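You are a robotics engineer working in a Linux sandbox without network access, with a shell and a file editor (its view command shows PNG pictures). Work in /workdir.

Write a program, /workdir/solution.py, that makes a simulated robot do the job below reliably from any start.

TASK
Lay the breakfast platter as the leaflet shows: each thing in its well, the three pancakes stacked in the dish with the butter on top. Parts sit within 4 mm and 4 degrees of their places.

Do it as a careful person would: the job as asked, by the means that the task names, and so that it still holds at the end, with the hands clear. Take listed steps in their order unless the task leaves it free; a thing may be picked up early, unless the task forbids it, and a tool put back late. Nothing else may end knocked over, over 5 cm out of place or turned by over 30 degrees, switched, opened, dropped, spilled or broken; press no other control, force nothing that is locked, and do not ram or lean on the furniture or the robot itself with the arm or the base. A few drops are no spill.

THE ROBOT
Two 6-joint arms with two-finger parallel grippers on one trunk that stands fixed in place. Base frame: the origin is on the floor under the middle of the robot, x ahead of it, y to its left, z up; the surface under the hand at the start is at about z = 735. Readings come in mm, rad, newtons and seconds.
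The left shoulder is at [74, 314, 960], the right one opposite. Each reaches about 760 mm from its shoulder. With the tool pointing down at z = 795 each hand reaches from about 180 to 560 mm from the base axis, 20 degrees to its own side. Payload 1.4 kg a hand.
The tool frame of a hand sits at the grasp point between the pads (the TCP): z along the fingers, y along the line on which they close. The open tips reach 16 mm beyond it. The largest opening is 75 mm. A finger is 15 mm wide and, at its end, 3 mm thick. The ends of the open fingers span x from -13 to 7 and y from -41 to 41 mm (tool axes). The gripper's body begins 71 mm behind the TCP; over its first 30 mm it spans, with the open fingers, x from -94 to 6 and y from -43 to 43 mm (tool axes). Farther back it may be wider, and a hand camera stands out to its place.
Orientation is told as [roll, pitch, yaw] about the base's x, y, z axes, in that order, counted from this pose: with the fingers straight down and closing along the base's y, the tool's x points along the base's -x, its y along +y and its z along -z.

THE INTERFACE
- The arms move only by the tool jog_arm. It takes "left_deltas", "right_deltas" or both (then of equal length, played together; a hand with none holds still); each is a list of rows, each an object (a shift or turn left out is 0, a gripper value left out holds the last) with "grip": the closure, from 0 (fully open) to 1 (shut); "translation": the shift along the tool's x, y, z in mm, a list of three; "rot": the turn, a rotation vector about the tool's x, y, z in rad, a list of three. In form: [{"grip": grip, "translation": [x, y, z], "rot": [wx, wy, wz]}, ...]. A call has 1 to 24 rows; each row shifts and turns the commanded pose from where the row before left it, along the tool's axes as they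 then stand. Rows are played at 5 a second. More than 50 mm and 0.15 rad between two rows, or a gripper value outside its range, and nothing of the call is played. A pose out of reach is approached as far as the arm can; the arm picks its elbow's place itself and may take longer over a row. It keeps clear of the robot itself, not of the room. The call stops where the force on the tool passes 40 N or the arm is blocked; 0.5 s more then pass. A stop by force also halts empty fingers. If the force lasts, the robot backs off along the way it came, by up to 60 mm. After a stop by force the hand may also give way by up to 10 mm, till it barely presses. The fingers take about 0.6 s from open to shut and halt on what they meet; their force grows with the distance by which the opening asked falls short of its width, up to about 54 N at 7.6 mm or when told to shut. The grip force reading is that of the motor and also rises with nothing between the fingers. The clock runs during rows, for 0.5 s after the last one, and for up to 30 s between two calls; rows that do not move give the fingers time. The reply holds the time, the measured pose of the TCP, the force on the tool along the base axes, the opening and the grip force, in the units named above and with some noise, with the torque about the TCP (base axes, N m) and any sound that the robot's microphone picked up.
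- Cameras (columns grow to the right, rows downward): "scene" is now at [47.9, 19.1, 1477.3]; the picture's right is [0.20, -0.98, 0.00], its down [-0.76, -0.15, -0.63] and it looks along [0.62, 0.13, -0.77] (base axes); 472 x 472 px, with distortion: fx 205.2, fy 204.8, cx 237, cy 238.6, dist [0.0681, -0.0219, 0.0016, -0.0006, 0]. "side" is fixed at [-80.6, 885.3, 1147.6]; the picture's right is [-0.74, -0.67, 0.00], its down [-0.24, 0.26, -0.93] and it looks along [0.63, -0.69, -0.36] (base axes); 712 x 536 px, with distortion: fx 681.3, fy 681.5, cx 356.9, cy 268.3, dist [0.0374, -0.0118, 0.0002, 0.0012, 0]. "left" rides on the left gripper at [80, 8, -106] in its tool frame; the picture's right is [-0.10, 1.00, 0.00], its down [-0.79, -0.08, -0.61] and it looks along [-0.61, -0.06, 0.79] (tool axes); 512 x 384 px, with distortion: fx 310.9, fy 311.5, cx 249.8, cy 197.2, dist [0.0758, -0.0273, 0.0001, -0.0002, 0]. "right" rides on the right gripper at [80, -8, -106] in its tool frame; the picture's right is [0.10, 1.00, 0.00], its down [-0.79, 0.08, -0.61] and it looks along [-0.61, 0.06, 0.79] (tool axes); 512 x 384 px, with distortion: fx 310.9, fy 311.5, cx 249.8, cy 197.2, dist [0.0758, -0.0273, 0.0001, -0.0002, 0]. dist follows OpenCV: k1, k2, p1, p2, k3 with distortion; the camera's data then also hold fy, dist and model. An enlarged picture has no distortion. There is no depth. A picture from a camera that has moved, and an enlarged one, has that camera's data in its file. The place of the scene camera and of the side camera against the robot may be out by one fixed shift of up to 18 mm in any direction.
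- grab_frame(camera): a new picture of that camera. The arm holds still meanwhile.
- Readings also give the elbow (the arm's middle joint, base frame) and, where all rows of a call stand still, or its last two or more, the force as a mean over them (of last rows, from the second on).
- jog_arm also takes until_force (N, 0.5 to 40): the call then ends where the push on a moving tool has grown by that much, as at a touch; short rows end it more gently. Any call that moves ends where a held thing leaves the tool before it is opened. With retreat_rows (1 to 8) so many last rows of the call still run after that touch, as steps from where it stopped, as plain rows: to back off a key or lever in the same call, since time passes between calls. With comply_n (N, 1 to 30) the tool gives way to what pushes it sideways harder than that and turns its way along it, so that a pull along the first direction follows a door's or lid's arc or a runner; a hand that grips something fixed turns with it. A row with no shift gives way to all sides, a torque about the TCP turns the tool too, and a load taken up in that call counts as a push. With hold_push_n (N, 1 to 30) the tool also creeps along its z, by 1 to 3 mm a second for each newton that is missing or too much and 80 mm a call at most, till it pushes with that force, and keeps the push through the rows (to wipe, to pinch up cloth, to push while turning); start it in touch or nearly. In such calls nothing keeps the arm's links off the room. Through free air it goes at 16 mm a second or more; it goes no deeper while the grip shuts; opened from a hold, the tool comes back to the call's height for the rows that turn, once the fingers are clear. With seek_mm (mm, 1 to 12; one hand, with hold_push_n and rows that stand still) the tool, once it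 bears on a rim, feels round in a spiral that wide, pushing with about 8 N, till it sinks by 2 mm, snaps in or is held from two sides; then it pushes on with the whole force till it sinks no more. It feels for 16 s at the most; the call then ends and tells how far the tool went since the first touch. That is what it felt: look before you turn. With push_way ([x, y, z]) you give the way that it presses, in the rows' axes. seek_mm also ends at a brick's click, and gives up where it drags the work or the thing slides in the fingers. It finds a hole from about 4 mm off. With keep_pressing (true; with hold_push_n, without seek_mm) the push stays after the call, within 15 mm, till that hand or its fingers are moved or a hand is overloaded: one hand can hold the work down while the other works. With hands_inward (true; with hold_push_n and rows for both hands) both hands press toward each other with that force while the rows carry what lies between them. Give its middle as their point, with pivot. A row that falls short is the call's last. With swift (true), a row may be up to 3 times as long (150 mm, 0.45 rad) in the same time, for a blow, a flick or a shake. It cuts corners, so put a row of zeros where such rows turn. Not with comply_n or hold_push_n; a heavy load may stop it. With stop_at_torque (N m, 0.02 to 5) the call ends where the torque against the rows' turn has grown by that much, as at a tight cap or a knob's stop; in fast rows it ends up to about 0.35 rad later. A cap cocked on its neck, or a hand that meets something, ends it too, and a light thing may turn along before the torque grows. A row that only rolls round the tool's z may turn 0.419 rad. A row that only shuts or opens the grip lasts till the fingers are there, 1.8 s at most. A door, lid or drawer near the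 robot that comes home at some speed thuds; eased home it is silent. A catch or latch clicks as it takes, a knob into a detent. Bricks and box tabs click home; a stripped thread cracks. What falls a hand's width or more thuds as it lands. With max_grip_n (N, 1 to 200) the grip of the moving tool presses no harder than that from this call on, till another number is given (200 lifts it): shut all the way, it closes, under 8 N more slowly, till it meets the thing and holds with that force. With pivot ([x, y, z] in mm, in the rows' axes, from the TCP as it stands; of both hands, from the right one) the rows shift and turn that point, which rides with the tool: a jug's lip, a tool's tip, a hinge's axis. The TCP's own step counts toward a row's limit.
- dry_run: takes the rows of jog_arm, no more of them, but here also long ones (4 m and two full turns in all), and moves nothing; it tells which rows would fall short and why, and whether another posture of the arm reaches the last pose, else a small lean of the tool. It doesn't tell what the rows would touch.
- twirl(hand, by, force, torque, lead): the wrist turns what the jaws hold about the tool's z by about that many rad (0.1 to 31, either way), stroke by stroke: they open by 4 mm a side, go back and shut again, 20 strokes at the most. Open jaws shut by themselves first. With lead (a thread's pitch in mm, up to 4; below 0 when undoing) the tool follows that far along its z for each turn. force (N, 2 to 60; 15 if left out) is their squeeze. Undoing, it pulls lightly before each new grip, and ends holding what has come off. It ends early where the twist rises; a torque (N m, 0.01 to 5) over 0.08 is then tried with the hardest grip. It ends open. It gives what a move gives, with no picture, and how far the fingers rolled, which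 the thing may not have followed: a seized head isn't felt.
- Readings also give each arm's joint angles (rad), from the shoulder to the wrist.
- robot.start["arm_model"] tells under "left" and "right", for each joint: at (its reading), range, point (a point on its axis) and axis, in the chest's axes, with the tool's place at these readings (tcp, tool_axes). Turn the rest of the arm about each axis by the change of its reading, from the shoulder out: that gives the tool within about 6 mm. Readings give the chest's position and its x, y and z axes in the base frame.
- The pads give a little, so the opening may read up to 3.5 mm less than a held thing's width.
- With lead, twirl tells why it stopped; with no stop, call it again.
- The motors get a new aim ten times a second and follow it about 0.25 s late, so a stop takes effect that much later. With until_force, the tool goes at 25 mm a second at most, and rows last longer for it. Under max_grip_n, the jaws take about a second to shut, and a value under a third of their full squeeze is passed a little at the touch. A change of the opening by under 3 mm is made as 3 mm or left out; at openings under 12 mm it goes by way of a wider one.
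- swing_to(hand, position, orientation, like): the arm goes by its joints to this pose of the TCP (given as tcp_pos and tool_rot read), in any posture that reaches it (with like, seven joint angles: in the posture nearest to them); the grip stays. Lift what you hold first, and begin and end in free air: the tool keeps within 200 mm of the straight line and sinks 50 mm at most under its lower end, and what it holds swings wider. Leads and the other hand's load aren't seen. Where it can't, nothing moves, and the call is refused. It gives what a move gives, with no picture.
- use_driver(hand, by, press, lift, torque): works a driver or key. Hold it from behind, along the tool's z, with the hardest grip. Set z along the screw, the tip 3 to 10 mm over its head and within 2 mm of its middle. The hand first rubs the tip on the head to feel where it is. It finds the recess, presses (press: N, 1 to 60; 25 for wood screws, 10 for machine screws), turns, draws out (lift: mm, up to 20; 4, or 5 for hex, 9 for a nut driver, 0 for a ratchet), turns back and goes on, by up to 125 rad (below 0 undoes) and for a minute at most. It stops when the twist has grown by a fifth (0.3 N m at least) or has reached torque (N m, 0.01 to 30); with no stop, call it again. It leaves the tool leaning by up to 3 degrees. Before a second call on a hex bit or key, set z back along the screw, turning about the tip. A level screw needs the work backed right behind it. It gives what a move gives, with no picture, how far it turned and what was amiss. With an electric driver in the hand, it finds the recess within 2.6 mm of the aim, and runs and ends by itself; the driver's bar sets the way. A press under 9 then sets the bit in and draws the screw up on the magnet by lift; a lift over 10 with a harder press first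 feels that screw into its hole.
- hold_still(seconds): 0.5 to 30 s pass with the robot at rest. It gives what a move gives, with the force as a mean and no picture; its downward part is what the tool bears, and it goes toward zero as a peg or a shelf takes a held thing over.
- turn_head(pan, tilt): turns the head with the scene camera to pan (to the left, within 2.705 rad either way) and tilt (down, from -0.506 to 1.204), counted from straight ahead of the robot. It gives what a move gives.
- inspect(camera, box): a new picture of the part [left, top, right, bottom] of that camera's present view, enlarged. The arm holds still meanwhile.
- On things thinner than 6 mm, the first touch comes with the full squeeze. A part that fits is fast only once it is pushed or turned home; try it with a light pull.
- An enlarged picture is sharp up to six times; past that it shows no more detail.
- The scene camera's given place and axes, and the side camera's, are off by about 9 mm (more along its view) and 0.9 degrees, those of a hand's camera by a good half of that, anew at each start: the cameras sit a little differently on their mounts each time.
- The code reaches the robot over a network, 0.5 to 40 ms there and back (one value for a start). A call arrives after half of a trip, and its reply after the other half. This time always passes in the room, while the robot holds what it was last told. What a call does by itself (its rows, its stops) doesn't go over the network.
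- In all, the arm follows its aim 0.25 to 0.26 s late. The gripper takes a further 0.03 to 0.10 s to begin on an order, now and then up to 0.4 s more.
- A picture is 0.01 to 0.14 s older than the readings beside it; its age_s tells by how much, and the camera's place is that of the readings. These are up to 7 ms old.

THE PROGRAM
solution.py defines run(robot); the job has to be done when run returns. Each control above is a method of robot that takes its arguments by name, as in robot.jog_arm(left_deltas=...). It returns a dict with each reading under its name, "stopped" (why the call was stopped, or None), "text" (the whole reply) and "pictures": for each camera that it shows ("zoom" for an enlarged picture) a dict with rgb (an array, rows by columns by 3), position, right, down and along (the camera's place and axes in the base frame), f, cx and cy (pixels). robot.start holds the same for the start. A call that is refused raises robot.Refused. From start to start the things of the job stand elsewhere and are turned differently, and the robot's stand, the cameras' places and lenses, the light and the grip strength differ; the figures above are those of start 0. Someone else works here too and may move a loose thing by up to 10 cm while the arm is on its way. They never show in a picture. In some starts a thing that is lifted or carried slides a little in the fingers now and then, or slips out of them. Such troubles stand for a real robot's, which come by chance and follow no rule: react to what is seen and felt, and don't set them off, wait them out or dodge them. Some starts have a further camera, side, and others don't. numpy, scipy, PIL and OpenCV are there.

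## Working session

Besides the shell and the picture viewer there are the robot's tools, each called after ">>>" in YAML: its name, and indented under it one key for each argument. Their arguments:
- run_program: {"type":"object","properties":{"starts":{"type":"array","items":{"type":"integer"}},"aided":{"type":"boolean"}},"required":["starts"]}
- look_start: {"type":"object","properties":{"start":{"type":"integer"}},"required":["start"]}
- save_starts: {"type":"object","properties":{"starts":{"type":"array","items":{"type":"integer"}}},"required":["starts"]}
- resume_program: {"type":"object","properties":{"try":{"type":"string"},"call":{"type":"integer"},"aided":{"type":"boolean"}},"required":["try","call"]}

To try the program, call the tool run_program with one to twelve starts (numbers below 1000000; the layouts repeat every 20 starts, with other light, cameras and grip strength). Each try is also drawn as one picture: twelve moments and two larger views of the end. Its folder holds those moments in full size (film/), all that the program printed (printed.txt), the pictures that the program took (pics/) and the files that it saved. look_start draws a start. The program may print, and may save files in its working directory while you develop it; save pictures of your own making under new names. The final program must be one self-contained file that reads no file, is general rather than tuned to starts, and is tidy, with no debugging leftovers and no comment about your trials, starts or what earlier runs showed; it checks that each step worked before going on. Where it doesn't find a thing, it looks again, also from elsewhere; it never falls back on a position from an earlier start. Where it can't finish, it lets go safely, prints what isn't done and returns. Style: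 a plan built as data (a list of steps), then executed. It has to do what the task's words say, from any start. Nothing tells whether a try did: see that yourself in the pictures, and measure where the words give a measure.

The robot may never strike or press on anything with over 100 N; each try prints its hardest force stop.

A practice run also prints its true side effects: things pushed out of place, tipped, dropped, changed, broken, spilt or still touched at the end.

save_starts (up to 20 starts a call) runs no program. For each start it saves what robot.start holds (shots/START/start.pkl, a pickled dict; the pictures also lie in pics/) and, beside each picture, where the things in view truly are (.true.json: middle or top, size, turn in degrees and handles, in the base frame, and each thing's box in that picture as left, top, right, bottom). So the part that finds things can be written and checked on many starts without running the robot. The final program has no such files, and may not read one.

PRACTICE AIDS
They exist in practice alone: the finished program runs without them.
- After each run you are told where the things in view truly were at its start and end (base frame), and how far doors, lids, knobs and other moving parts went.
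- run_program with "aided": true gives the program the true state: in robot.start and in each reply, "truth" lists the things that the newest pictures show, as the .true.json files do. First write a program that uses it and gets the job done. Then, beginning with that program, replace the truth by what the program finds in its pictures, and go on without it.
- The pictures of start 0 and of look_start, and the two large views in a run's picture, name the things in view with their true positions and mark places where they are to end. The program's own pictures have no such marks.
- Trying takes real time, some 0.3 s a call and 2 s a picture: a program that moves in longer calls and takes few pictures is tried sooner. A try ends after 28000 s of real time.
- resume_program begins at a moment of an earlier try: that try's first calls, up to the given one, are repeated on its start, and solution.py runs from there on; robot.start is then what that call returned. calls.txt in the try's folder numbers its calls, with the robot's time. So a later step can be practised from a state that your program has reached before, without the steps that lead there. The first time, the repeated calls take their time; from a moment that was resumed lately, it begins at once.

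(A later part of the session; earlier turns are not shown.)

```bash
cd /workdir/dev; ls; cat src/j_arm.py
```

```text
a9.py
a9b.py
aims.py
amnesia.py
anch_017_1.pkl
anch_017_18.pkl
anch_017_2.pkl
anch_017_3.pkl
bm1.py
brief.py
build.sh
cal.py
cal20.pkl
cam.py
cl.py
clean031.py
clean033.py
clean046.py
clean052.py
clean053.py
clean062.py
clean063.py
clear.py
cmp.py
col.pkl
cu1.py
cu2.py
cu3.py
cyc.py
cyc2.py
data.py
dd1.py
de1.py
di1.py
drop.py
drop2.py
dset.py
dump2.py
ed.py
edge.py
edgepics.py
eg7.py
eg8.py
ends.py
exp1.py
exp10.py
exp11.py
exp2.py
exp3.py
exp4.py
exp5.py
exp6.py
exp7.py
exp8.py
exp9.py
exp_body.py
f1.py
f2.py
f3.py
f4.py
f5.py
f6.py
f7.py
fitbody.py
fitbody2.py
fitplay.py
flatpics.py
fr.py
fr2.py
fr3.py
g1.py
g2.py
gp1.py
gp2.py
gr1.py
grain.py
grips.pkl
gs1.py
gv.py
gw.py
gx.py
gy.py
gz.py
harness.py
he1.py
he2.py
he3.py
he4.py
he5.py
he6.py
hook.py
hooked033.py
judge.py
kin.py
load.py
mem1.py
mkanch.py
models20.pkl
mover.py
mv1.py
nw1.py
op2.py
op3.py
p1.py
p2.py
p3.py
par.sh
ph1.py
plat.py
pn1.py
po1.py
poses14.pkl
r7.sh
refposes.pkl
replay.py
resnap.py
resume.py
ro1.py
ro2.py
ro3.py
ro4.py
same.py
sc1.py
sc2.py
sc3.py
se1.py
seq.py
show.py
shuttle.py
side1.py
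side2.py
side3.py
sl1.py
smoke.py
snap.py
sol.py
sp1.py
sp2.py
sp3.py
sp4.py
sp5.py
sp6.py
spotdump.py
src
src029
src031
src053
src062
t1.py
t10.py
t11.py
t2.py
t3.py
t4.py
t44.py
t44b.py
t44c.py
t47.py
t49.py
t5.py
t55.py
t55b.py
t6.py
t7.py
t8.py
t9.py
tools_list.py
track.py
truth.py
v1.py
v2.py
v3.py
v4.py
v5.py
v6.py
v7.py
vis.py
wy1.py


# ---------------------------------------------------------------- moving an arm

FRICTION = np.array([.007, .0055, .012, .0135, .015, .0145])    # how far a moving joint trails its aim,
BURDEN = np.array([0, .0024, 0, 0, 0, 0])                       # how much more for each N m that it bears,
TAUT = np.array([.6, 0, 0, .25, .6, .6])                        # and the share of this that takes up its play at rest
RELUCTANCE = np.array([1.5, 1.2, 2., 1., .6, .7])               # against using each joint for a small correction
JOINT_SETS = np.array(list(product((0, 1), repeat=6)))
LIFTER = np.eye(6)[1]                                           # the joint that raises and lowers the whole arm


def reading(reply, hand):
    return pose(Rotation.from_euler('xyz', reply[hand + '_tool_rot']).as_matrix() @ DOWN, reply[hand + '_tcp_pos'])


def within(across, along, degrees):
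    """A leeway for a twist: level and vertical shifts in mm, and turns."""
    return np.array([across, across, along] + [degrees * DEG] * 3)


def closure(opening):
    return float(np.clip(1 - opening / FULL_OPENING, 0, 1))


class Arm:
    """One arm. All poses that it takes and gives are true poses in the world's frame."""

    def __init__(self, robot, hand):
        self.robot, self.hand = robot, hand
        self.command = reading(robot.start, hand)
        self.model = ArmModel(hand, inverse(self.command) @ View(robot.start['pictures'][hand], hand).told)
        self.offset = np.eye(4)         # a correction of the model that holds near the present pose
        self.in_step = True             # whether `command` is known to be the robot's own
        self.parked = False
        self.sag = np.zeros(6)          # how far the joints would rest from their aims if there were no friction
        self.way = np.zeros(6)          # the way in which each joint last moved
        self.load = self.held = None    # the thing in the hand, and its pose in the tool's frame
        self.load_width = 0.
        self.note(robot.start)

    def note(self, reply):
        self.reply, self.opening = reply, reply[self.hand + '_opening']
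        self.joints = joints_for(self.hand, reading(reply, self.hand))[0]

    @property
    def aim(self):
        return joints_for(self.hand, self.command)[0]

    @property
    def q(self):
        """The joint readings, less the twist that the motors' effort puts into them."""
        return self.joints + self.model.bend(self.joints, self.aim - self.joints) - self.model.bend(self.joints)

    @property
    def tool(self):
        return self.offset @ self.model.tool(self.joints, self.aim - self.joints)

    def near(self, T, angle, distance):
        return angle_between(self.tool, T) < angle and np.linalg.norm((T - self.tool)[:2, 3]) < distance

    # -- talking to the robot

    def jog(self, rows, **options):
        """Play rows; tell whether they were all in reach."""
        self.parked = False
        self.note(self.robot.jog_arm(**{self.hand + '_deltas': rows}, **options))
        stopped, text = self.reply['stopped'], self.reply['text']
        if self.load is not None and (self.opening < self.load_width / 2 - 2 or 'left the tool' in text):
            self.load.pose = self.tool @ self.held
            self.load.lose()
            self.load = self.held = None
            stopped = stopped or 'it lost its load'
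        if self.reply['stopped'] or 'out of reach' in text:
            self.command, self.in_step = reading(self.reply, self.hand), bool(self.reply['stopped'])
            self.get_in_step()
        if stopped or 'leant on' in text:
            raise Trouble(f'the {self.hand} arm stopped: {stopped or "it touched something"}')
        return 'out of reach' not in text

    def get_in_step(self):
        """Give the robot a fresh command, as its own is unknown after a row that fell short."""
        if not self.in_step:
            T = forward(self.hand, self.joints + self.sag)
            try:
                self.note(self.robot.swing_to(
                    hand=self.hand, position=T[:3, 3].tolist(), like=self.reply[self.hand + '_joint angles'],
                    orientation=Rotation.from_matrix(T[:3, :3] @ DOWN).as_euler('xyz').tolist()))
                self.command, self.in_step = T, True
            except self.robot.Refused:
                pass

    def play(self, aims, grip=None):
        """Give the motors one aim after another, a row for each unless the step is too long for one."""
        aims, reached = list(aims), True
        while aims:
            rows, waiting = [], len(aims)
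            while aims and len(rows) < 24:
                step, change = inverse(self.command) @ forward(self.hand, aims[0]), aims[0] - self.aim
                size = max(np.linalg.norm(step[:3, 3]) / 40, np.linalg.norm(turn_of(step)) / .12, np.abs(change).max() / .2)
                parts = int(size) + 1
                T = forward(self.hand, self.aim + change / parts if parts > 1 else aims.pop(0))
                step, self.command = inverse(self.command) @ T, T
                rows.append({'translation': step[:3, 3].tolist(), 'rot': turn_of(step).tolist()})
            if grip is not None:
                rows[0]['grip'], grip = grip, None
            reached = self.jog(rows)
            if len(aims) == waiting:
                raise Trouble(f'the {self.hand} arm gets no further')
        return reached

    # -- allowing for friction

    def lead(self, q, way):
        """How far the aims have to lead joints at q to move each one its way, or to leave it be."""
        return self.sag + np.where(way, way, TAUT * self.way) * (FRICTION + BURDEN * np.abs(gravity_torque(self.hand, q)))

    def drive(self, path, ways, grip=None):
        """Move the joints along a path, then ease off until friction holds them; tell whether it was all in reach."""
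        aims = [q + self.lead(q, way) for q, way in zip(path, ways)]
        self.way = np.where(ways[-1], ways[-1], self.way)
        reached = self.play(aims + aims[-1:] * 2 + [path[-1] + self.lead(path[-1], np.zeros(6))], grip)
        self.get_in_step()
        return reached

    def learn_sag(self, change):
        self.sag = np.clip(self.sag + change, -.06, .06)

    def follow(self, legs, pace=30., grip=None):
        """Go along legs of tool poses, at about `pace` mm a row."""
        path, ways = [self.q], [np.zeros(6)]
        for leg in legs:
            q = self.model.readings_for(inverse(self.offset) @ leg)
            length = np.maximum(np.linalg.norm(np.diff(leg[:, :3, 3], axis=0), axis=1), 270 * np.abs(np.diff(q, axis=0)).max(1))
            run = np.r_[0, np.cumsum(length)]
            if run[-1] < 1:
                continue
            at = np.linspace(0, run[-1], int(run[-1] / pace) + 2)
            q = np.stack([np.interp(at, run, column) for column in q.T], 1)
            for here, step in zip(q, np.gradient(q, axis=0)):
                path.append(here)
                ways.append(np.where(np.abs(step) > .0015, np.sign(step), ways[-1]))
        if self.drive(path[1:] or path, ways[1:] or ways, grip):
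            self.learn_sag(.6 * (path[-1] - self.q) * np.abs(ways[-1]))

    def travel(self, T, room, opening=None, margin=16):
        """Go to a pose by way of free air, opening the fingers to a given width on the way."""
        self.offset = np.eye(4)
        load = None if self.load is None else apply(self.held, self.load.shape.points[:200])
        legs = way_over(self.model, room, self.tool, within_reach(self.model, T), max(self.opening, opening or 0), load, margin)
        self.follow(legs, 36 if load is None else 28, None if opening is None else closure(opening))

    def go_straight(self, T, grip=None):
        start = self.tool
        step = twist_between(start, T, start[:3, 3])
        path = np.array([twisted(start, s * step, start[:3, 3]) for s in np.linspace(0, 1, 6)])
        self.follow([within_reach(self.model, path)], 10, grip)

    def rise(self, by):
        self.go_straight(shifted(self.tool, by * way_out(self.tool)))

    def miss(self, T, point):
        return twist_between(self.tool, T, apply(self.tool, point))

    def jacobian(self, point):
        """How each joint moves and turns a point in the tool's frame."""
        tool, pivots, axes = chain(self.hand, self.q)
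        return np.c_[np.cross(axes, apply(tool, point) - pivots), axes].T

    def correction(self, T, point, leeway, reluctance):
        """Joint steps toward T. No joint goes just where it is told, so as few are used as will do."""
        J, miss = self.jacobian(point) / leeway[:, None], self.miss(T, point) / leeway
        used = J.T * JOINT_SETS[..., None]
        steps = np.linalg.solve(used @ used.transpose(0, 2, 1) + 200 * np.eye(6), used @ miss[:, None])[..., 0]
        return steps[(((miss - steps @ J.T) ** 2 + 200 * steps ** 2).sum(1) + JOINT_SETS @ reluctance).argmin()]

    def settle(self, T, point, leeway, tries, hover=None):
        """Edge the tool toward T until a point in the tool's frame is near enough; return what that point still lacks.

        With `hover`, a least and a greatest height, stay that far short of T, so that the lifting joint alone can do the rest.
        """
        for attempt in range(tries + 1):
            step = self.correction(T, point, leeway * (1 + attempt / 14), RELUCTANCE - (3 * LIFTER if hover else 0))
            lack, lift = self.miss(T, point)[:3], self.jacobian(point)[:3, 1]
            if hover:
                lack -= lift * lack[2] / lift[2]
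                step[1] = 0 if hover[0] < -lift[2] * step[1] < hover[1] else step[1] + np.mean(hover) / lift[2]
            goal, way = self.q + step, np.sign(step)
            if attempt == tries or not step.any() or not self.drive([goal] * 2, [way] * 2):
                break
            stuck = (goal - self.q) * way > np.abs(step) - .0012
            self.learn_sag(.5 * (goal - self.q) * np.abs(way) + .3 * stuck * (self.lead(goal, way) - self.sag) * np.abs(way))
        log('settle', attempt, bool(hover), self.miss(T, point)[2])
        return lack

    def set_down(self, T, point):
        """Go the last few mm down to T, pressing gently on whatever comes first; return what the point still lacks."""
        lack = self.miss(T, point)[:3]
        for extra in (1.5, 3.5, 5):
            before, step = lack[2], LIFTER * (lack[2] - extra) / self.jacobian(point)[2, 1]
            self.drive([self.q + share * step for share in (.1, .4, .7, 1)], [LIFTER] * 4)
            lack = self.miss(T, point)[:3]
            if lack[2] > -1.2 or (extra > 1.5 and lack[2] < before + 1):
                break
        return lack

    # -- fingers and camera

    def shut(self, force):
        """Close the fingers until they stand still."""
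        self.jog([{'grip': 1.}, {}], max_grip_n=force)
        for _ in range(4):
            before = self.opening
            self.jog([{}])
            if before - self.opening < .6:
                break
        self.load_width = self.opening

    def prime(self, aim, opening):
        """A gentle grip closes in steps: set the fingers near an opening, a whole number of steps from an aim, and return it."""
        opening = aim + GRIP_STEP * round((opening - aim) / GRIP_STEP)
        self.jog([{'grip': closure(opening)}], max_grip_n=200)
        return opening

    def pinch(self, aim, force):
        """Close on a thing that one step too many would crush: to an aim just within it, and anew if the fingers hardly bear."""
        for attempt in range(10):
            with suppress(Trouble):     # so light a touch may be told as a load that was lost; the fingers' force decides
                self.jog([{'grip': closure(aim)}, {}, {}], max_grip_n=force)
            self.load_width = self.opening
            log('pinch', aim, self.opening, self.reply[self.hand + '_finger_force'])
            if self.reply[self.hand + '_finger_force'] > 1.5:
                return
            aim -= .7 * (attempt > 1)
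            self.prime(aim, aim + 3 * GRIP_STEP)
        raise Trouble('the fingers find nothing to hold')

    def open_to(self, width):
        self.load = self.held = None
        self.jog([{'grip': closure(width)}, {}])

    def look(self):
        view = View(self.robot.grab_frame(camera=self.hand)['pictures'][self.hand], self.hand)
        view.pose = self.tool @ self.model.mount()
        view.blockers = [apply(self.tool, hand_triangles(self.opening))]
        view.slack = .3
        if self.load is not None:
            self.load.pose = self.tool @ self.held
        return view
```

```bash
cd /workdir/dev; cat src/l_job.py
```

```text
# ---------------------------------------------------------------- doing the job

HEAD_TILT = 1.05
LEFT_KINDS = ('dish', 'pancake', 'butter', 'egg cup', 'egg')    # for these, a search by hand begins on the left
ROUNDS, TRIES = 3, 14
MOST_LEEWAY = 3.7       # mm and degrees
# Where to try for a close fit, in mm along and across the fingers' pads; there is a new look before each round.
PECKS = ([(0, 0), (0, 0)], [(0, 0), (1.5, 0), (-1.5, 0)], [(0, 0), (0, 1.5), (0, -1.5)],
         [(2, 2), (-2, -2), (-2, 2), (2, -2), (0, 0)])
PADS = np.array([0, 0, 8.])


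class Job:
    def __init__(self, robot):
        self.robot, self.world, self.head = robot, None, np.eye(4)
        self.arms = {hand: Arm(robot, hand) for hand in SIDES}
        self.models = {hand: arm.model for hand, arm in self.arms.items()}
        self.steps = [replace(step) for step in PLAN]

    # -- getting ready

    def park(self, arm):
        if not arm.parked:
            side = SIDES[arm.hand]
            T = arm.model.base() @ pose(rot_z(.9 * side) @ DOWN, (220, 540 * side, 980))
            if self.world is None:
                arm.follow([crossing(arm.model, arm.tool, T, False)])
            else:
                arm.travel(T, Room(self.world), margin=25)
            arm.parked = True

    def use(self, hand):
        """Hand out an arm, with the other one out of its way."""
        self.park(next(arm for arm in self.arms.values() if arm.hand != hand))
        return self.arms[hand]

    def overview(self):
        """The whole table in one sharp picture from the head."""
        for arm in self.arms.values():
            self.park(arm)
        lens = self.robot.start['pictures']['scene']
        size = int(.62 * lens['f'])
        corners = [(int(lens['cx'] + i * (size - 4)), int(lens['cy'] + .42 * lens['f'] - j * (size - 4)))
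                   for j in (1, 1.6) for i in (-1.5, -.5, .5)]
        view = mosaic([View(self.robot.inspect(camera='scene', box=[u, v, u + size, v + size])['pictures']['zoom'], 'scene')
                       for u, v in corners])
        view.pose, view.slack = self.head @ view.told, 1.5
        return view

    def prepare(self):
        self.robot.turn_head(pan=0., tilt=HEAD_TILT)
        for _ in range(3):
            view = self.overview()
            fit = fit_platter(view, search_platter(view, pose(p=(430, 0, PLATTER_TOP)), 200, 15 * DEG), (6, 4, 3, 2, 1.5, 1, 1))
            if fit.match[0] > .7:
                break
        else:
            raise Trouble('the platter is not to be seen')
        centre = view.on_plane(view.project(fit.pose[:3, 3]), PLATTER_TOP)
        self.world = world = World(pose(rot_z(heading(fit.pose)), centre))
        self.head = world.platter @ inverse(fit.pose)
        view.pose = self.head @ view.told
        world.slab.pose = shifted(world.slab.pose, view.pose[:3, 3] - view.told[:3, 3])
        world.wood['scene'] = wood_tone(view, world.platter)
        world.find_boards(view)
        world.find_leaflet(view)
        world.things = sorted((Thing(step.kind) for step in self.steps), key=lambda thing: list(LOOKS).index(thing.kind))
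        self.spot_all(view, FOUND)
        world.find_clutter(view)
        for hand in SIDES:
            self.calibrate(self.use(hand))
        world.slab.pose = pose(p=SLAB_CENTRE + np.mean([model.values[0, :3] for model in self.models.values()], 0))
        for thing in world.things:
            if thing.pose is None:
                with suppress(Trouble):
                    self.find(thing)

    def calibrate(self, arm, count=10):
        """Learn the arm's errors from pictures of the platter, taken in postures as unlike as can be."""
        world, room = self.world, Room(self.world)
        spots = apply(world.platter, np.array([(0., 0, 0), (-40, 90, 0), (-40, -90, 0), (40, 90, 0), (40, -90, 0)]))
        options = [viewpoints(arm.model, room, spot, 265, tilts((0, 1), (18, 6), (36, 10)), 45) for spot in spots]
        T, q, cost = (np.concatenate(column) for column in zip(*options))
        q, novelty, waiting, tones = q * (2, 1.5, 1, 1, 1.5, .7), 2 - cost + T[:, 2, 2] * -.1, [], []
        for _ in range(count + 6):
            chosen = novelty.argmax()
            novelty = np.minimum(novelty, np.linalg.norm(q - q[chosen], axis=1) - .3 * cost)
            novelty[chosen] = -np.inf
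            arm.travel(T[chosen], room, FULL_OPENING, 45)
            waiting.append((arm.look(), arm.joints, arm.aim - arm.joints))
            for sighting in waiting[::-1]:
                view, joints, drive = sighting
                view.pose = arm.model.tool(joints, drive) @ arm.model.mount()
                view.blockers = []
                fit = fit_platter(view, search_platter(view, world.platter, 60, 9 * DEG), (8, 6, 5, 4, 3, 2, 1.5, 1, .7))
                if fit.match[0] < .75 or fit.sight[0] < .2:
                    break
                waiting.pop()
                tones.append(wood_tone(view, fit.pose))
                log('cal', arm.hand, fit.pose[:3, 3] - world.platter[:3, 3])
                lever = np.eye(6)
                lever[:3, 3:] = np.cross(np.eye(3), view.pose[:3, 3] - fit.pose[:3, 3])
                arm.model.learn(joints, drive, world.platter @ inverse(fit.pose) @ view.pose, lever.T @ fit.information @ lever)
            if len(tones) >= count:
                break
        if len(tones) < 5:
            raise Trouble(f'the {arm.hand} camera does not make out the platter')
        world.wood[arm.hand] = np.median(tones, 0)

    # -- finding and measuring

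    def spot(self, thing, view, least_grade):
        """Search a picture for a lost thing."""
        world = self.world
        world.mark_wells(view)
        fit = world.search(thing, view)
        if fit is not None and fit.grade > .3:
            fit = world.refine(thing, fit.pose, [view])
        log('spot', thing.kind, fit)
        if fit is not None and fit.grade > least_grade:
            view.slack = 2.
            thing.pose, thing.views = fit.pose, [view]
            thing.mirages += [fit.pose[:3, 3]] * (view.camera == 'scene')
            if world.near_seat(thing, fit.pose):
                with suppress(Trouble):
                    self.study(thing)

    def spot_all(self, view, least_grade):
        for thing in self.world.things:
            if thing.pose is None:
                self.spot(thing, view, least_grade)

    def survey(self):
        """See from the head whether all is where it is thought to be; look closer at what is not, and search for what is lost."""
        world, view = self.world, self.overview()
        fit = self.platter_in(view)
        if fit is not None:
            self.follow_platter(fit.pose)
            view.pose = world.platter @ inverse(fit.pose) @ view.pose
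        self.spot_all(view, CLEAR)      # first, as what is lost may hide part of what is known
        world.mark_wells(view)
        steady = []
        for thing in sorted(world.others(), key=lambda thing: -thing.pose[2, 3]):
            before = thing.pose
            if not any(other in steady for other in world.upon(thing)) and not world.confirms(thing, view):
                with suppress(Trouble):
                    thing.views = []
                    self.study(thing)
            if thing.pose is not None and np.linalg.norm((thing.pose - before)[:3, 3]) < 3:
                steady.append(thing)
        self.spot_all(view, FOUND)

    def find(self, thing):
        """Look for a lost thing from the head, then with the hands' cameras, nearest to where it last was first."""
        self.survey()
        x, y = self.world.platter[:2, 3]
        spots = [np.array([max(x + dx, 200), y + dy, BOARD_TOP]) for dx in (-170, 10, 170) for dy in range(-450, 451, 180)]
        origin = np.array([0, y + (400 if thing.kind in LEFT_KINDS else -400), 0])
        if thing.lost_at is not None:
            origin = thing.lost_at
            spots.append(origin)
        for spot in sorted(spots, key=lambda spot: np.linalg.norm((spot - origin)[:2])):
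            if thing.pose is None:
                with suppress(Trouble):
                    self.spot(thing, self.look_at(np.r_[spot[:2], BOARD_TOP], 300), CLEAR)
        if thing.pose is None:
            thing.mirages = []
            raise Hopeless(f'the {thing.kind} is nowhere to be seen')

    def look_at(self, point, distance, thing=None, unlike=()):
        """A hand's picture of a point or a thing: from above, or from a direction unlike those of some earlier pictures."""
        world, room, best = self.world, Room(self.world), (np.inf,)
        leans = np.array(tilts((0, 1), (15, 6), (30, 10), (45, 12), (58, 14)))
        ways = leans[:, :, 2]
        costs = 3 * (np.max([(ways @ unit(view.pose[:3, 3] - point)) ** 2 for view in unlike], 0) if unlike else 1 - ways[:, 2])
        if thing is not None:
            surface = apply(thing.pose, thing.shape.points[:60])
            costs += [-6 * unhidden(eye, surface, world.hiding(eye, point, thing.shape.radius, thing)).mean()
                      for eye in point + distance * ways]
        for hand, arm in self.arms.items():
            T, _, cost = viewpoints(arm.model, room, point, distance, leans)
            cost += .6 * arm.parked + costs[(((T @ arm.model.mount())[:, :3, 3] - point) @ ways.T).argmax(1)]
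            if len(cost) and cost.min() < best[0]:
                best = (cost.min(), hand, T[cost.argmin()])
        if not np.isfinite(best[0]):
            if distance < 300:
                return self.look_at(point, distance + 40, thing, unlike)
            raise Trouble('no camera can get there')
        arm = self.use(best[1])
        arm.travel(best[2], room, FULL_OPENING)
        view = arm.look()
        self.anchor(arm, view)
        return view

    def platter_in(self, view):
        """The fit of the platter in a picture; None if too little of it shows."""
        world, reaches = self.world, (5, 4, 3, 2, 1.5, 1, .7)
        hiding = view.blockers + [thing.triangles() for thing in world.others() if world.on_platter(thing.pose, 60)]
        if view.sees(apply(world.platter, PLATTER_EDGES[0]), hiding).sum() < 30:
            return None
        fit = fit_platter(view, world.platter, reaches, hiding, lambda T: pull_toward(T, world.platter, 2.5, .25 * DEG))
        if fit.match[0] > .55:
            return fit
        start = search_platter(view, world.platter, 110, 21 * DEG)
        other = fit_platter(view, start, reaches, view.blockers, lambda T: pull_toward(T, start, 3, .6 * DEG))
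        log('platter?', fit.match, other.match, (other.pose - world.platter)[:3, 3])
        return other if other.match[0] > .7 else None

    def follow_platter(self, T):
        change = twist_between(self.world.platter, T, T[:3, 3])
        log('anchor', change[:3], change[3:] / DEG)
        if np.linalg.norm(change[:2]) > 5 or abs(change[5]) > 1.2 * DEG:
            self.world.move_platter(T)

    def anchor(self, arm, view):
        """Where a hand's picture shows the platter, let that correct the hand's pose, or the platter's if it has moved."""
        fit = self.platter_in(view)
        if fit is not None:
            self.follow_platter(fit.pose)
            correction = self.world.platter @ inverse(fit.pose)
            arm.offset, view.pose = correction @ arm.offset, correction @ view.pose
            view.blockers = [apply(correction, triangles) for triangles in view.blockers]
            if arm.load is not None:
                arm.load.pose = arm.tool @ arm.held

    def measure(self, thing, view):
        """Bring a thing's pose up to date with a hand's picture of it."""
        world = self.world
        world.mark_wells(view)
        fit = world.locate(thing, view)
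        if fit.sight[0] < .2:
            return
        views = thing.views[-2:] + [view]
        joint = world.refine(thing, fit.pose, views)
        if len(views) > 1 and (joint.match[-1] < fit.match[0] - .15 or min(joint.match) < .4):
            views = [view]
            joint = world.refine(thing, fit.pose, views)
        log('measure', thing, joint)
        if fit.grade < .4 or max(fit.grade, joint.grade) < world.least_grade(thing, joint):
            log('missing', thing, fit)
            world.miss(thing)
            raise Trouble(f'the {thing.kind} is not where it was')
        view.slack = .5 if world.on_platter(joint.pose) else 1.5
        thing.pose, thing.views, thing.hidden, thing.lost_at = joint.pose, views, False, None

    def study(self, thing):
        """Measure a thing from two sides; it takes three to tell which way an egg points."""
        distance = 140 + 2 * max(thing.shape.radius / 1.5, 25)
        for _ in range(3):
            if sum(view.camera != 'scene' for view in thing.views) < (3 if thing.kind == 'egg' else 2):
                self.measure(thing, self.look_at(thing.pose[:3, 3], distance, thing, thing.views))

    def measure_held(self, arm, view):
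        """Measure how the load sits in the fingers."""
        world, thing, tool, expected = self.world, arm.load, arm.tool, arm.load.pose
        pads, axes = apply(tool, PADS), tool[:3, :3]
        shape = thing.shape.squeezed(arm.held[1, :3], min((arm.opening + 1) / 56, 1)) if thing.kind in SQUASH else thing.shape
        world.mark_wells(view)

        def fit_from(start, give):
            def prior(T):
                leeway = np.array([1.5 * give, .8, .8 * give, DEG, 2.5 * DEG * give, DEG])
                weights, lever = np.kron(np.eye(2), axes.T) / leeway[:, None], np.eye(6)
                lever[:3, 3:] = np.cross(np.eye(3), T[:3, 3] - pads)
                return weights @ lever, weights @ twist_between(T, start, pads)
            return world.fit(thing, start, [view], (4, 3, 2, 1.5, 1, 1), prior, shape, fussy=.15)

        def between_pads(T):
            x, y, z = apply(inverse(tool) @ T, shape.points).T
            return ((np.abs(x) < 6) & (np.abs(y) > arm.opening / 2 - 1.5) & (np.abs(z) < 14)).any()

        def evidence(fit):
            uv = view.project(outline(shape, fit.pose, view, view.blockers, 400)[0])
            return fit.contrast * len(np.unique(uv // 6, axis=0)) ** .6 * fit.colour ** .3
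        fit = fit_from(expected, .8)
        if fit.merit < 1.2 and thing.kind not in RIVALS:
            slips = [twisted(expected, np.r_[-z * UP, axes[:, 1] * a * DEG], pads)
                     for z in range(0, 29, 5) for a in range(-24, 25, 12)]
            others = [fit_from(T, 2.) for T in slips if between_pads(T)]
            other = max((other for other in others if between_pads(other.pose)), key=evidence, default=fit)
            fit = other if evidence(other) > 1.22 * evidence(fit) else fit
        log('held', thing, fit, twist_between(expected, fit.pose, pads)[:3] @ axes, twist_between(expected, fit.pose, pads)[3:] @ axes / DEG)
        if fit.grade > .3:
            thing.pose, arm.held = fit.pose, inverse(tool) @ fit.pose

    # -- moving things

    def below(self, step):
        """The step whose thing this step's thing rests on, if any."""
< truncated lines 292-293 >
...rn earlier[-1] if earlier else None

    def place_of(self, step):
        return self.world.platter @ step.seat

    def goal(self, step):
        """Where to let go: what goes into or onto another thing follows that thing's small offset."""
        T, below = shifted(self.place_of(step), step.let_go * UP), self.below(step)
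        if below is not None:
            share = .5 if step.well == 'dish' else 1.
            T = shifted(T, share * (below.thing.pose - self.place_of(below))[:3, 3] * (1, 1, 0))
        return T

    def error(self, step):
        """How far a step's thing is from its place: a shift in mm and a turn in degrees."""
        T, place = step.thing.pose, self.place_of(step)
        if step.kind in ('napkin', 'pancake'):
            angle = np.arccos(min(abs(T[:3, 2] @ place[:3, 2]), 1))
        else:
            angle = angle_between(T, place @ symmetries(step.kind, 360)).min()
        return (T - place)[:3, 3], angle / DEG

    def done(self, step):
        if step.thing is None or step.thing.pose is None or step.thing.hidden:
            return False
        shift, angle = self.error(step)
        return max(np.linalg.norm(shift), angle) < step.leeway

    def hover(self, arm, T, room, least, opening):
        """A pose above T at which the hand is clear of everything."""
        for height in range(least, 200, 10):
            above = within_reach(arm.model, shifted(T, height * way_out(T)))
            if room.hand_gap(arm.hand, posture(arm.model, above)[0], above, opening, 6) > 10:
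                break
        return above

    def approach(self, thing, step):
        """Plan a move, and look at its thing from over the grasp until the plan stands; None if no move is needed after all."""
        world, ready = self.world, None
        for _ in range(5):
            if thing.kind == 'egg' or on_edge(thing.kind, thing.pose):
                self.study(thing)
            if thing is step.thing and self.done(step):
                return None
            move = plan_move(world, self.models, thing, self.goal(step) if thing is step.thing else None, ready)
            arm, T = self.use(move.hand), thing.pose @ move.grasp
            if ready and ready[0] == move.hand and arm.near(T, .3, 30):
                return move
            room = Room(world)
            arm.travel(self.hover(arm, T, room, 55, FULL_OPENING), room, FULL_OPENING)
            view, ready = arm.look(), (move.hand, arm.tool)
            if world.on_platter(thing.pose):
                self.anchor(arm, view)
            self.measure(thing, view)
        raise Trouble(f'no steady view of the {thing.kind}')

    def pick(self, thing, move):
        """Close the fingers on a thing and lift it; return the tool's pose at the grasp."""
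        world, arm, T = self.world, self.arms[move.hand], thing.pose @ move.grasp
        room, q = Room(world, thing), posture(arm.model, T)[0]
        choices = [(min(move.width + spare, FULL_OPENING), margin) for spare, margin in ((22, 6), (18, 3), (13, 2), (9, 2))]
        opening = next((width for width, margin in choices if room.hand_gap(arm.hand, q, T, width, margin) > .8), move.width + 7)
        if thing.kind in BITES:
            opening = arm.prime(move.width - BITES[thing.kind], opening)
        world.failures.append((arm.hand, T))
        above = self.hover(arm, T, Room(world), 20, opening)
        arm.go_straight(above, closure(opening))
        arm.settle(above, PADS, within(1.5, 5, 2.5), 3)
        if world.shows_gone(thing, arm.look()):
            raise Trouble(f'the {thing.kind} is no longer under the fingers')
        arm.go_straight(shifted(T, 2 * way_out(T)))
        held_up = arm.miss(T, PADS)[2] < -8     # then edging on would only press harder on what is in the way
        miss = arm.settle(T, PADS, within(1, 1, 1.5), 0 if held_up else 10)
        if np.linalg.norm(miss) > 5:
            raise Trouble(f'the fingers did not get down around the {thing.kind}')
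        if thing.kind in BITES:
            arm.pinch(move.width - BITES[thing.kind], GRASPS[thing.kind].force)
        else:
            arm.shut(GRASPS[thing.kind].force)
        log('pick', thing.kind, move.hand, move.final, 'tilt', np.arccos(-T[2, 2]) / DEG, 'open', opening, 'miss', miss, 'opening', arm.opening, arm.reply[arm.hand + '_finger_force'])
        thing.views, thing.mirages, thing.lost_at = [], [], None
        if not -SQUASH.get(thing.kind, min(5.5, .65 * move.width)) < arm.opening - move.width < 6:
            raise Trouble(f'the fingers did not close on the {thing.kind} as expected')
        off, T = inverse(arm.tool) @ T, arm.tool
        arm.load, arm.held = thing, pose(rot_y(turn_of(off)[1]), off[:3, 3] * (1, 0, 1)) @ move.held
        arm.rise(25)
        world.failures.pop()
        return T

    def release_pose(self, arm, target, room, steady):
        """The tool's pose that brings the load to a target, or to just above it.

        The load is turned as suits the arm best, and if `steady`, as little as may be.
        """
        T = target @ symmetries(arm.load.kind, 72) @ inverse(arm.held)
        T = np.concatenate([shifted(T, lift * UP) for lift in (0, 1.5, 3, 5)])
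        cost = strain(arm.model, T, arm.opening, room, GRASPS[arm.load.kind].slant) + 1.5 * (T[:, 2, 3] - T[0, 2, 3])
        cost += steady * np.minimum(4 * angle_between(arm.tool, T), 2)
        if not np.isfinite(cost).any():
            raise Trouble(f'the {arm.load.kind} cannot be put there the way it is held')
        return T[cost.argmin()]

    def deliver(self, arm, target, step=None):
        """Carry the load to a resting place or to a step's goal, measure how it hangs over that, and set it down."""
        looks, rounds = 0, list(PECKS)
        for _ in range(6 + 2 * len(PECKS)):
            room = Room(self.world, arm.load)
            T = self.release_pose(arm, self.goal(step) if step else target, room, looks > 0)
            depth = max(step.sinks - (T @ arm.held - self.place_of(step))[2, 3], 0) if step else 0
            if not (looks and arm.near(T, .2, 20)):
                arm.travel(shifted(T, (SLIDE + 8) * UP), room)
                looks = 1
            elif looks == 1 and step:
                arm.go_straight(shifted(T, (depth + 7) * UP))
                looks = 2
            elif self.lower(arm, T, depth, rounds.pop(0)) or not rounds:
                return
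            else:
                arm.go_straight(shifted(T, (depth + 9) * UP))
            view = arm.look()
            self.anchor(arm, view)
            self.measure_held(arm, view)
        raise Trouble(f'the {arm.load.kind} does not stay put in the fingers')

    def lower(self, arm, T, depth, pecks):
        """Lower the load until the tool is at T, which takes it `depth` mm into a close fit; tell whether it got past the rim."""
        load = apply(T @ arm.held, arm.load.shape.vertices)
        foot = apply(inverse(T), np.r_[(T @ arm.held)[:2, 3], load[:, 2].min()])
        across = unit(T[:3, 1] * (1, 1, 0))
        leeway = within(.6, 1, .8 if arm.load.shape.radius > 60 else 1.5)
        self.world.failures.append((arm.hand, T))
        if arm.miss(T, foot)[2] < -depth - 14:
            arm.go_straight(shifted(T, (depth + 6) * UP))
        for x, y in pecks:
            aim = shifted(T, x * np.cross(across, UP) + y * across)
            miss = arm.settle(shifted(aim, max(depth - 1, 0) * UP), foot, leeway, 16, hover=(3, 9))
            if np.linalg.norm(miss) > 4:
                raise Trouble(f'the {arm.load.kind} does not get over its place')
            log('above', miss)
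            miss = arm.set_down(aim, foot)
            log('down', miss, depth)
            home = miss[2] > -.6 * depth or depth < 3
            if home:
                break
        self.world.failures.pop()
        return home

    def put(self, move, step, origin, grasp):
        """Set the load down as planned; failing that, back where it came from. Then let go and see where it is."""
        arm, thing = self.arms[move.hand], self.arms[move.hand].load
        for target, goal_of in ((move.target, step if move.final else None), (origin, None)):
            try:
                self.deliver(arm, target, goal_of)
                break
            except Trouble as trouble:
                if arm.load is None:
                    raise
                print(f'{step.kind}: {trouble}')
                self.world.failures.append((arm.hand, grasp))
                arm.rise(20)
        else:
            arm.travel(shifted(grasp, 25 * UP), Room(self.world, thing))
            arm.go_straight(grasp)
        self.let_go(arm)
        view = arm.look()
        self.anchor(arm, view)
        self.measure(thing, view)
        if move.final:
            step.leeway = min(step.leeway + .3, MOST_LEEWAY)
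            self.study(thing)

    def let_go(self, arm):
        """Open the fingers as far as there is room, and take the hand up and away."""
        thing, T, width = arm.load, arm.tool, max(arm.opening, GRASPS[arm.load.kind].width.min())
        thing.pose, room = T @ arm.held, Room(self.world, thing)
        spare = next((spare for spare in (16, 12, 8)
                      if room.hand_gap(arm.hand, arm.q, shifted(T, 2 * UP), width + spare, 2) > .8), 6)
        arm.open_to(max(width + spare, 13))
        log('opened', spare, (arm.tool - T)[:3, 3])
        arm.go_straight(self.hover(arm, T, Room(self.world), 70 if thing.shape.radius > 60 else 55, FULL_OPENING))
        arm.open_to(FULL_OPENING)

    def in_the_way(self, step):
        """The topmost thing, if any, that lies on this step's thing or on its place."""
        earlier = [other.thing for other in self.steps[:self.steps.index(step)] if other.well == step.well or self.done(other)]
        thing, found = step.thing, []
        for T, level in ((thing.pose, thing.pose[2, 3]), (self.place_of(step), 0)):
            covered = np.zeros(GRID.shape[0] * GRID.shape[1], bool)
            covered[cells(apply(T, thing.shape.points))] = True
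            found += [other for other in self.world.others(thing) if other not in earlier
                      and other.pose[2, 3] > level and covered[cells(other.points())].sum() > 120]
        return max(found, key=lambda other: other.pose[2, 3], default=None)

    def neighbour(self, thing):
        """The nearest thing, if any, that may keep the hand from a thing and is not in its place yet."""
        placed = [step.thing for step in self.steps if self.done(step)]
        distances = {other: np.linalg.norm((other.pose - thing.pose)[:2, 3]) - other.shape.radius
                     for other in self.world.others(thing) if other not in placed}
        return min((other for other in distances if distances[other] < 100), key=distances.get, default=None)

    def assign(self, step):
        """Give a step the nearest thing of its kind that no earlier step has. A lost one counts as near: it may be in the way."""
        taken, place = [other.thing for other in self.steps[:self.steps.index(step)]], self.place_of(step)
        free = [thing for thing in self.world.things if thing.kind == step.kind and thing not in taken]
        step.thing = min(free, key=lambda thing: 10 if thing.pose is None else np.linalg.norm((thing.pose - place)[:3, 3]))
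        step.thing.seat = step.seat

    def next_step(self):
        """The first step that is not done, or no longer, and that can be tried."""
        for step in self.steps:
            self.assign(step)
            below = self.below(step)
            if self.done(step):
                step.leeway = MOST_LEEWAY
            elif step.tries > 0 and (below is None or self.done(below)):
                return step
        return None

    def work_on(self, step):
        """Search for a step's thing, clear the way for it, or move it toward its place."""
        thing = step.thing
        step.tries -= 1
        try:
            if thing.pose is None:
                self.find(thing)
                return
            thing = self.in_the_way(step) or (step.dead_ends > 1 and self.neighbour(thing)) or thing
            step.dead_ends = min(step.dead_ends, 1) if thing is step.thing else 0
            move = self.approach(thing, step)
            if move is not None:
                origin = thing.pose
                self.put(move, step, origin, self.pick(thing, move))
            log('error', step.kind, *self.error(step))
        except Trouble as trouble:
            print(f'{step.kind}: {trouble}')
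            self.recover()
            if isinstance(trouble, Hopeless):
                step.tries, step.dead_ends, step.leeway = step.tries - 2, step.dead_ends + 1, MOST_LEEWAY
                self.look_again(thing)

    def look_again(self, thing):
        """Measure a thing and what is around it afresh; if no hand's camera gets to see it, it counts as lost."""
        if thing.pose is None:
            return
        thing.views = []
        with suppress(Trouble):
            self.study(thing)
            self.survey()
        if thing.pose is not None and not thing.views:
            thing.lose()

    def recover(self):
        """Free the hands and bring them into open air; a load is first lowered onto what is under it."""
        for arm in self.arms.values():
            if not arm.parked:
                with suppress(Trouble):
                    if arm.load is not None:
                        thing, bottom = arm.load, apply(arm.tool @ arm.held, arm.load.shape.points)
                        arm.go_straight(shifted(arm.tool, -max(Room(self.world, thing).gap(bottom, 0), 0) * UP))
                        thing.pose = arm.tool @ arm.held
                with suppress(Trouble):
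                    arm.open_to(min(arm.opening + 14, FULL_OPENING))
                    if arm.tool[2, 3] < PLATTER_TOP + 250:
                        arm.rise(60)

    def lay(self):
        """Go through the plan, and again if a look at the whole shows that something is amiss."""
        for _ in range(ROUNDS):
            for step in self.steps:
                step.tries = TRIES
            for step in iter(self.next_step, None):
                self.work_on(step)
            with suppress(Trouble):
                self.survey()
            if all(self.done(step) for step in self.steps):
                break

    def finish(self):
        """Take the hands clear, and tell how the job stands."""
        with suppress(self.robot.Refused):
            self.recover()
        for arm in self.arms.values():
            with suppress(Trouble, self.robot.Refused):
                self.park(arm)
        undone = [step.kind for step in self.steps if not self.done(step)]
        print('Not in its place: ' + ', '.join(undone) if undone else 'The platter is laid.')


def run(robot):
    job = Job(robot)
    try:
        job.prepare()
        job.lay()
    except (Trouble, robot.Refused) as trouble:
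        print(f'Giving up: {trouble}')
    job.finish()
```

```bash
cd /workdir/dev; cat pn1.py; cat cl.py; cat build.sh; cat hook.py; grep -n "BITES\|GRIP_STEP\|SQUASH" src/*.py; grep -n "pancake\|butter" src/h_hand.py; ls -d /workdir/*/ ; ls /workdir/runs 2>/dev/null | tail
```

```text
import glob,re,pickle,sys,os
for f in sorted(sum((glob.glob(f'/workdir/runs/{a}*/calls.pkl') for a in sys.argv[2:]),[])):
    d=os.path.dirname(f); st,c=pickle.load(open(f,'rb'))
    for l in open(d+'/log.txt'):
        m=re.match(r'\[(\d+)\] pick (%s) (left|right)'%sys.argv[1],l)
        if m:
            h=m[3]; i=int(m[1])-1; out=[]; j=i-1
            while j<len(c):
                n,k,r=c[j]
                if n=='jog_arm':
                    rows=k.get(h+'_deltas') or [{}]
                    if j>i and 'grip' in rows[0]: break
                    out.append('%.1f/%.1f%s'%(r[h+'_opening'],r[h+'_finger_force'],'S' if r['stopped'] else ''))
                j+=1
            print(d[-12:],i+1,' '.join(out[:7]),'..',out[-1])
import pickle,numpy as np,sys
st,c=pickle.load(open(f'/workdir/runs/{sys.argv[1]}/calls.pkl','rb'))
for a,b in zip(sys.argv[2::2],sys.argv[3::2]):
  for i in range(int(a)-1,int(b)):
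    n,k,r=c[i]; h='right' if 'right_deltas' in k else 'left'
    rows=k.get(h+'_deltas') or []
    t=[t['centre'] for t in r.get('truth') or [] if 'mini pancake' in t['name']]
    if n=='jog_arm': print(i+1,r.get('time'),len(rows),'grip %.1f'%(75-75*rows[0]['grip']) if 'grip' in rows[0] else '',r.get(h+'_tcp_pos'),r.get(h+'_contact_force'),r.get(h+'_opening'),r.get(h+'_finger_force'),r.get('stopped') or '')
    else: print(i+1,n,t)
  print()
#!/bin/bash
# usage: build.sh [extra.py]  -> dev/sol.py (library, with log calls) and solution.py (clean when no extras are given)
cd /workdir/dev; (cat src/*.py; echo; echo 'def log(*a): pass') > sol.py
if [ $# -gt 0 ]; then cat sol.py "$@" > ../solution.py; else cat src/*.py | grep -v '^ *log(' | python -c "
import sys,re
s=sys.stdin.read()
s=re.sub(r'\n+(# -{20,})', r'\n\n\n\1', s, flags=0).replace('Rotation\n\n\n# ---','Rotation\n\n# ---')
s=re.sub(r'\n{4,}', '\n\n\n', s).rstrip('\n')+'\n'
sys.stdout.write(s)" > ../solution.py; fi


# ---- dev hook
import pickle, time, traceback, sys
np.set_printoptions(precision=1, suppress=True, linewidth=220)
CALLS = []; LINES = []; REPLAY = False
def fmt(a):
    if isinstance(a, Thing): return a.kind
    if isinstance(a, Fit): return 'p%s z%s g%.2f m%s s%s' % (a.pose[:3, 3], np.array2string(a.pose[:3, 2], precision=2), a.grade, ','.join('%.2f' % x for x in a.match), ','.join('%.2f' % x for x in a.sight))
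    if isinstance(a, (float, np.floating)): return '%.2f' % a
    if isinstance(a, tuple): return ' '.join(map(fmt, a))
    return str(a)
def log(*a): LINES.append('[%d] ' % len(CALLS) + ' '.join(map(fmt, a)))
_print = print
def print(*a): log('PRINT', *a); _print(*a)
class Spy:
    def __init__(s, robot): s.r = robot; s.start = robot.start; s.Refused = robot.Refused
    def __getattr__(s, name):
        def call(**k):
            try: r = getattr(s.r, name)(**k)
            except s.r.Refused as e: CALLS.append((name, k, {'refused': str(e)})); raise
            d = dict(r); d['pictures'] = {c: dict(p, rgb=cv2.imencode('.png', np.ascontiguousarray(p['rgb']))[1]) for c, p in (r.get('pictures') or {}).items()}
            CALLS.append((name, k, d)); return r
        return call
_run = run
def run(robot):
    t0 = time.time()
    try: _run(Spy(robot))
    except Exception: log(traceback.format_exc()); _print(traceback.format_exc()[-900:])
    log('end', 'real %.0f' % (time.time() - t0), 'MB', __import__('resource').getrusage(0).ru_maxrss // 1024)
    if not REPLAY:
        pickle.dump((dict(robot.start), CALLS), open('calls.pkl', 'wb')); open('log.txt', 'w').write('\n'.join(LINES) + '\n')
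src/c_parts.py:82:SQUASH = {'pancake': 17}                                            # how far soft food gives between the pads
src/c_parts.py:83:BITES = {'butter': 1., 'pancake': 5.5}                              # how far the pads may press into food that keeps a dent
src/h_hand.py:5:FULL_OPENING, GRIP_STEP = 75., 3.
src/j_arm.py:221:        opening = aim + GRIP_STEP * round((opening - aim) / GRIP_STEP)
src/j_arm.py:235:            self.prime(aim, aim + 3 * GRIP_STEP)
src/l_job.py:259:        shape = thing.shape.squeezed(arm.held[1, :3], min((arm.opening + 1) / 56, 1)) if thing.kind in SQUASH else thing.shape
src/l_job.py:355:        if thing.kind in BITES:
src/l_job.py:356:            opening = arm.prime(move.width - BITES[thing.kind], opening)
src/l_job.py:368:        if thing.kind in BITES:
src/l_job.py:369:            arm.pinch(move.width - BITES[thing.kind], GRASPS[thing.kind].force)
src/l_job.py:374:        if not -SQUASH.get(thing.kind, min(5.5, .65 * move.width)) < arm.opening - move.width < 6:
103:    'pancake': (200, 36, [Spot(56, 13, 4), Spot(56, 17, 8, cost=.7)]),
104:    'butter': (1, 4, [Spot(22.2, 8, 3, pitches=STEEP), Spot(22.2, 12, 7, cost=1, pitches=STEEP),
/workdir/dev/
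/workdir/pics/
/workdir/runs/
/workdir/shots/
/workdir/start0/
062_start165
062_start167
062_start169
062_start171
063_start180
063_start181
063_start182
063_start186
063_start193
063_start194
```

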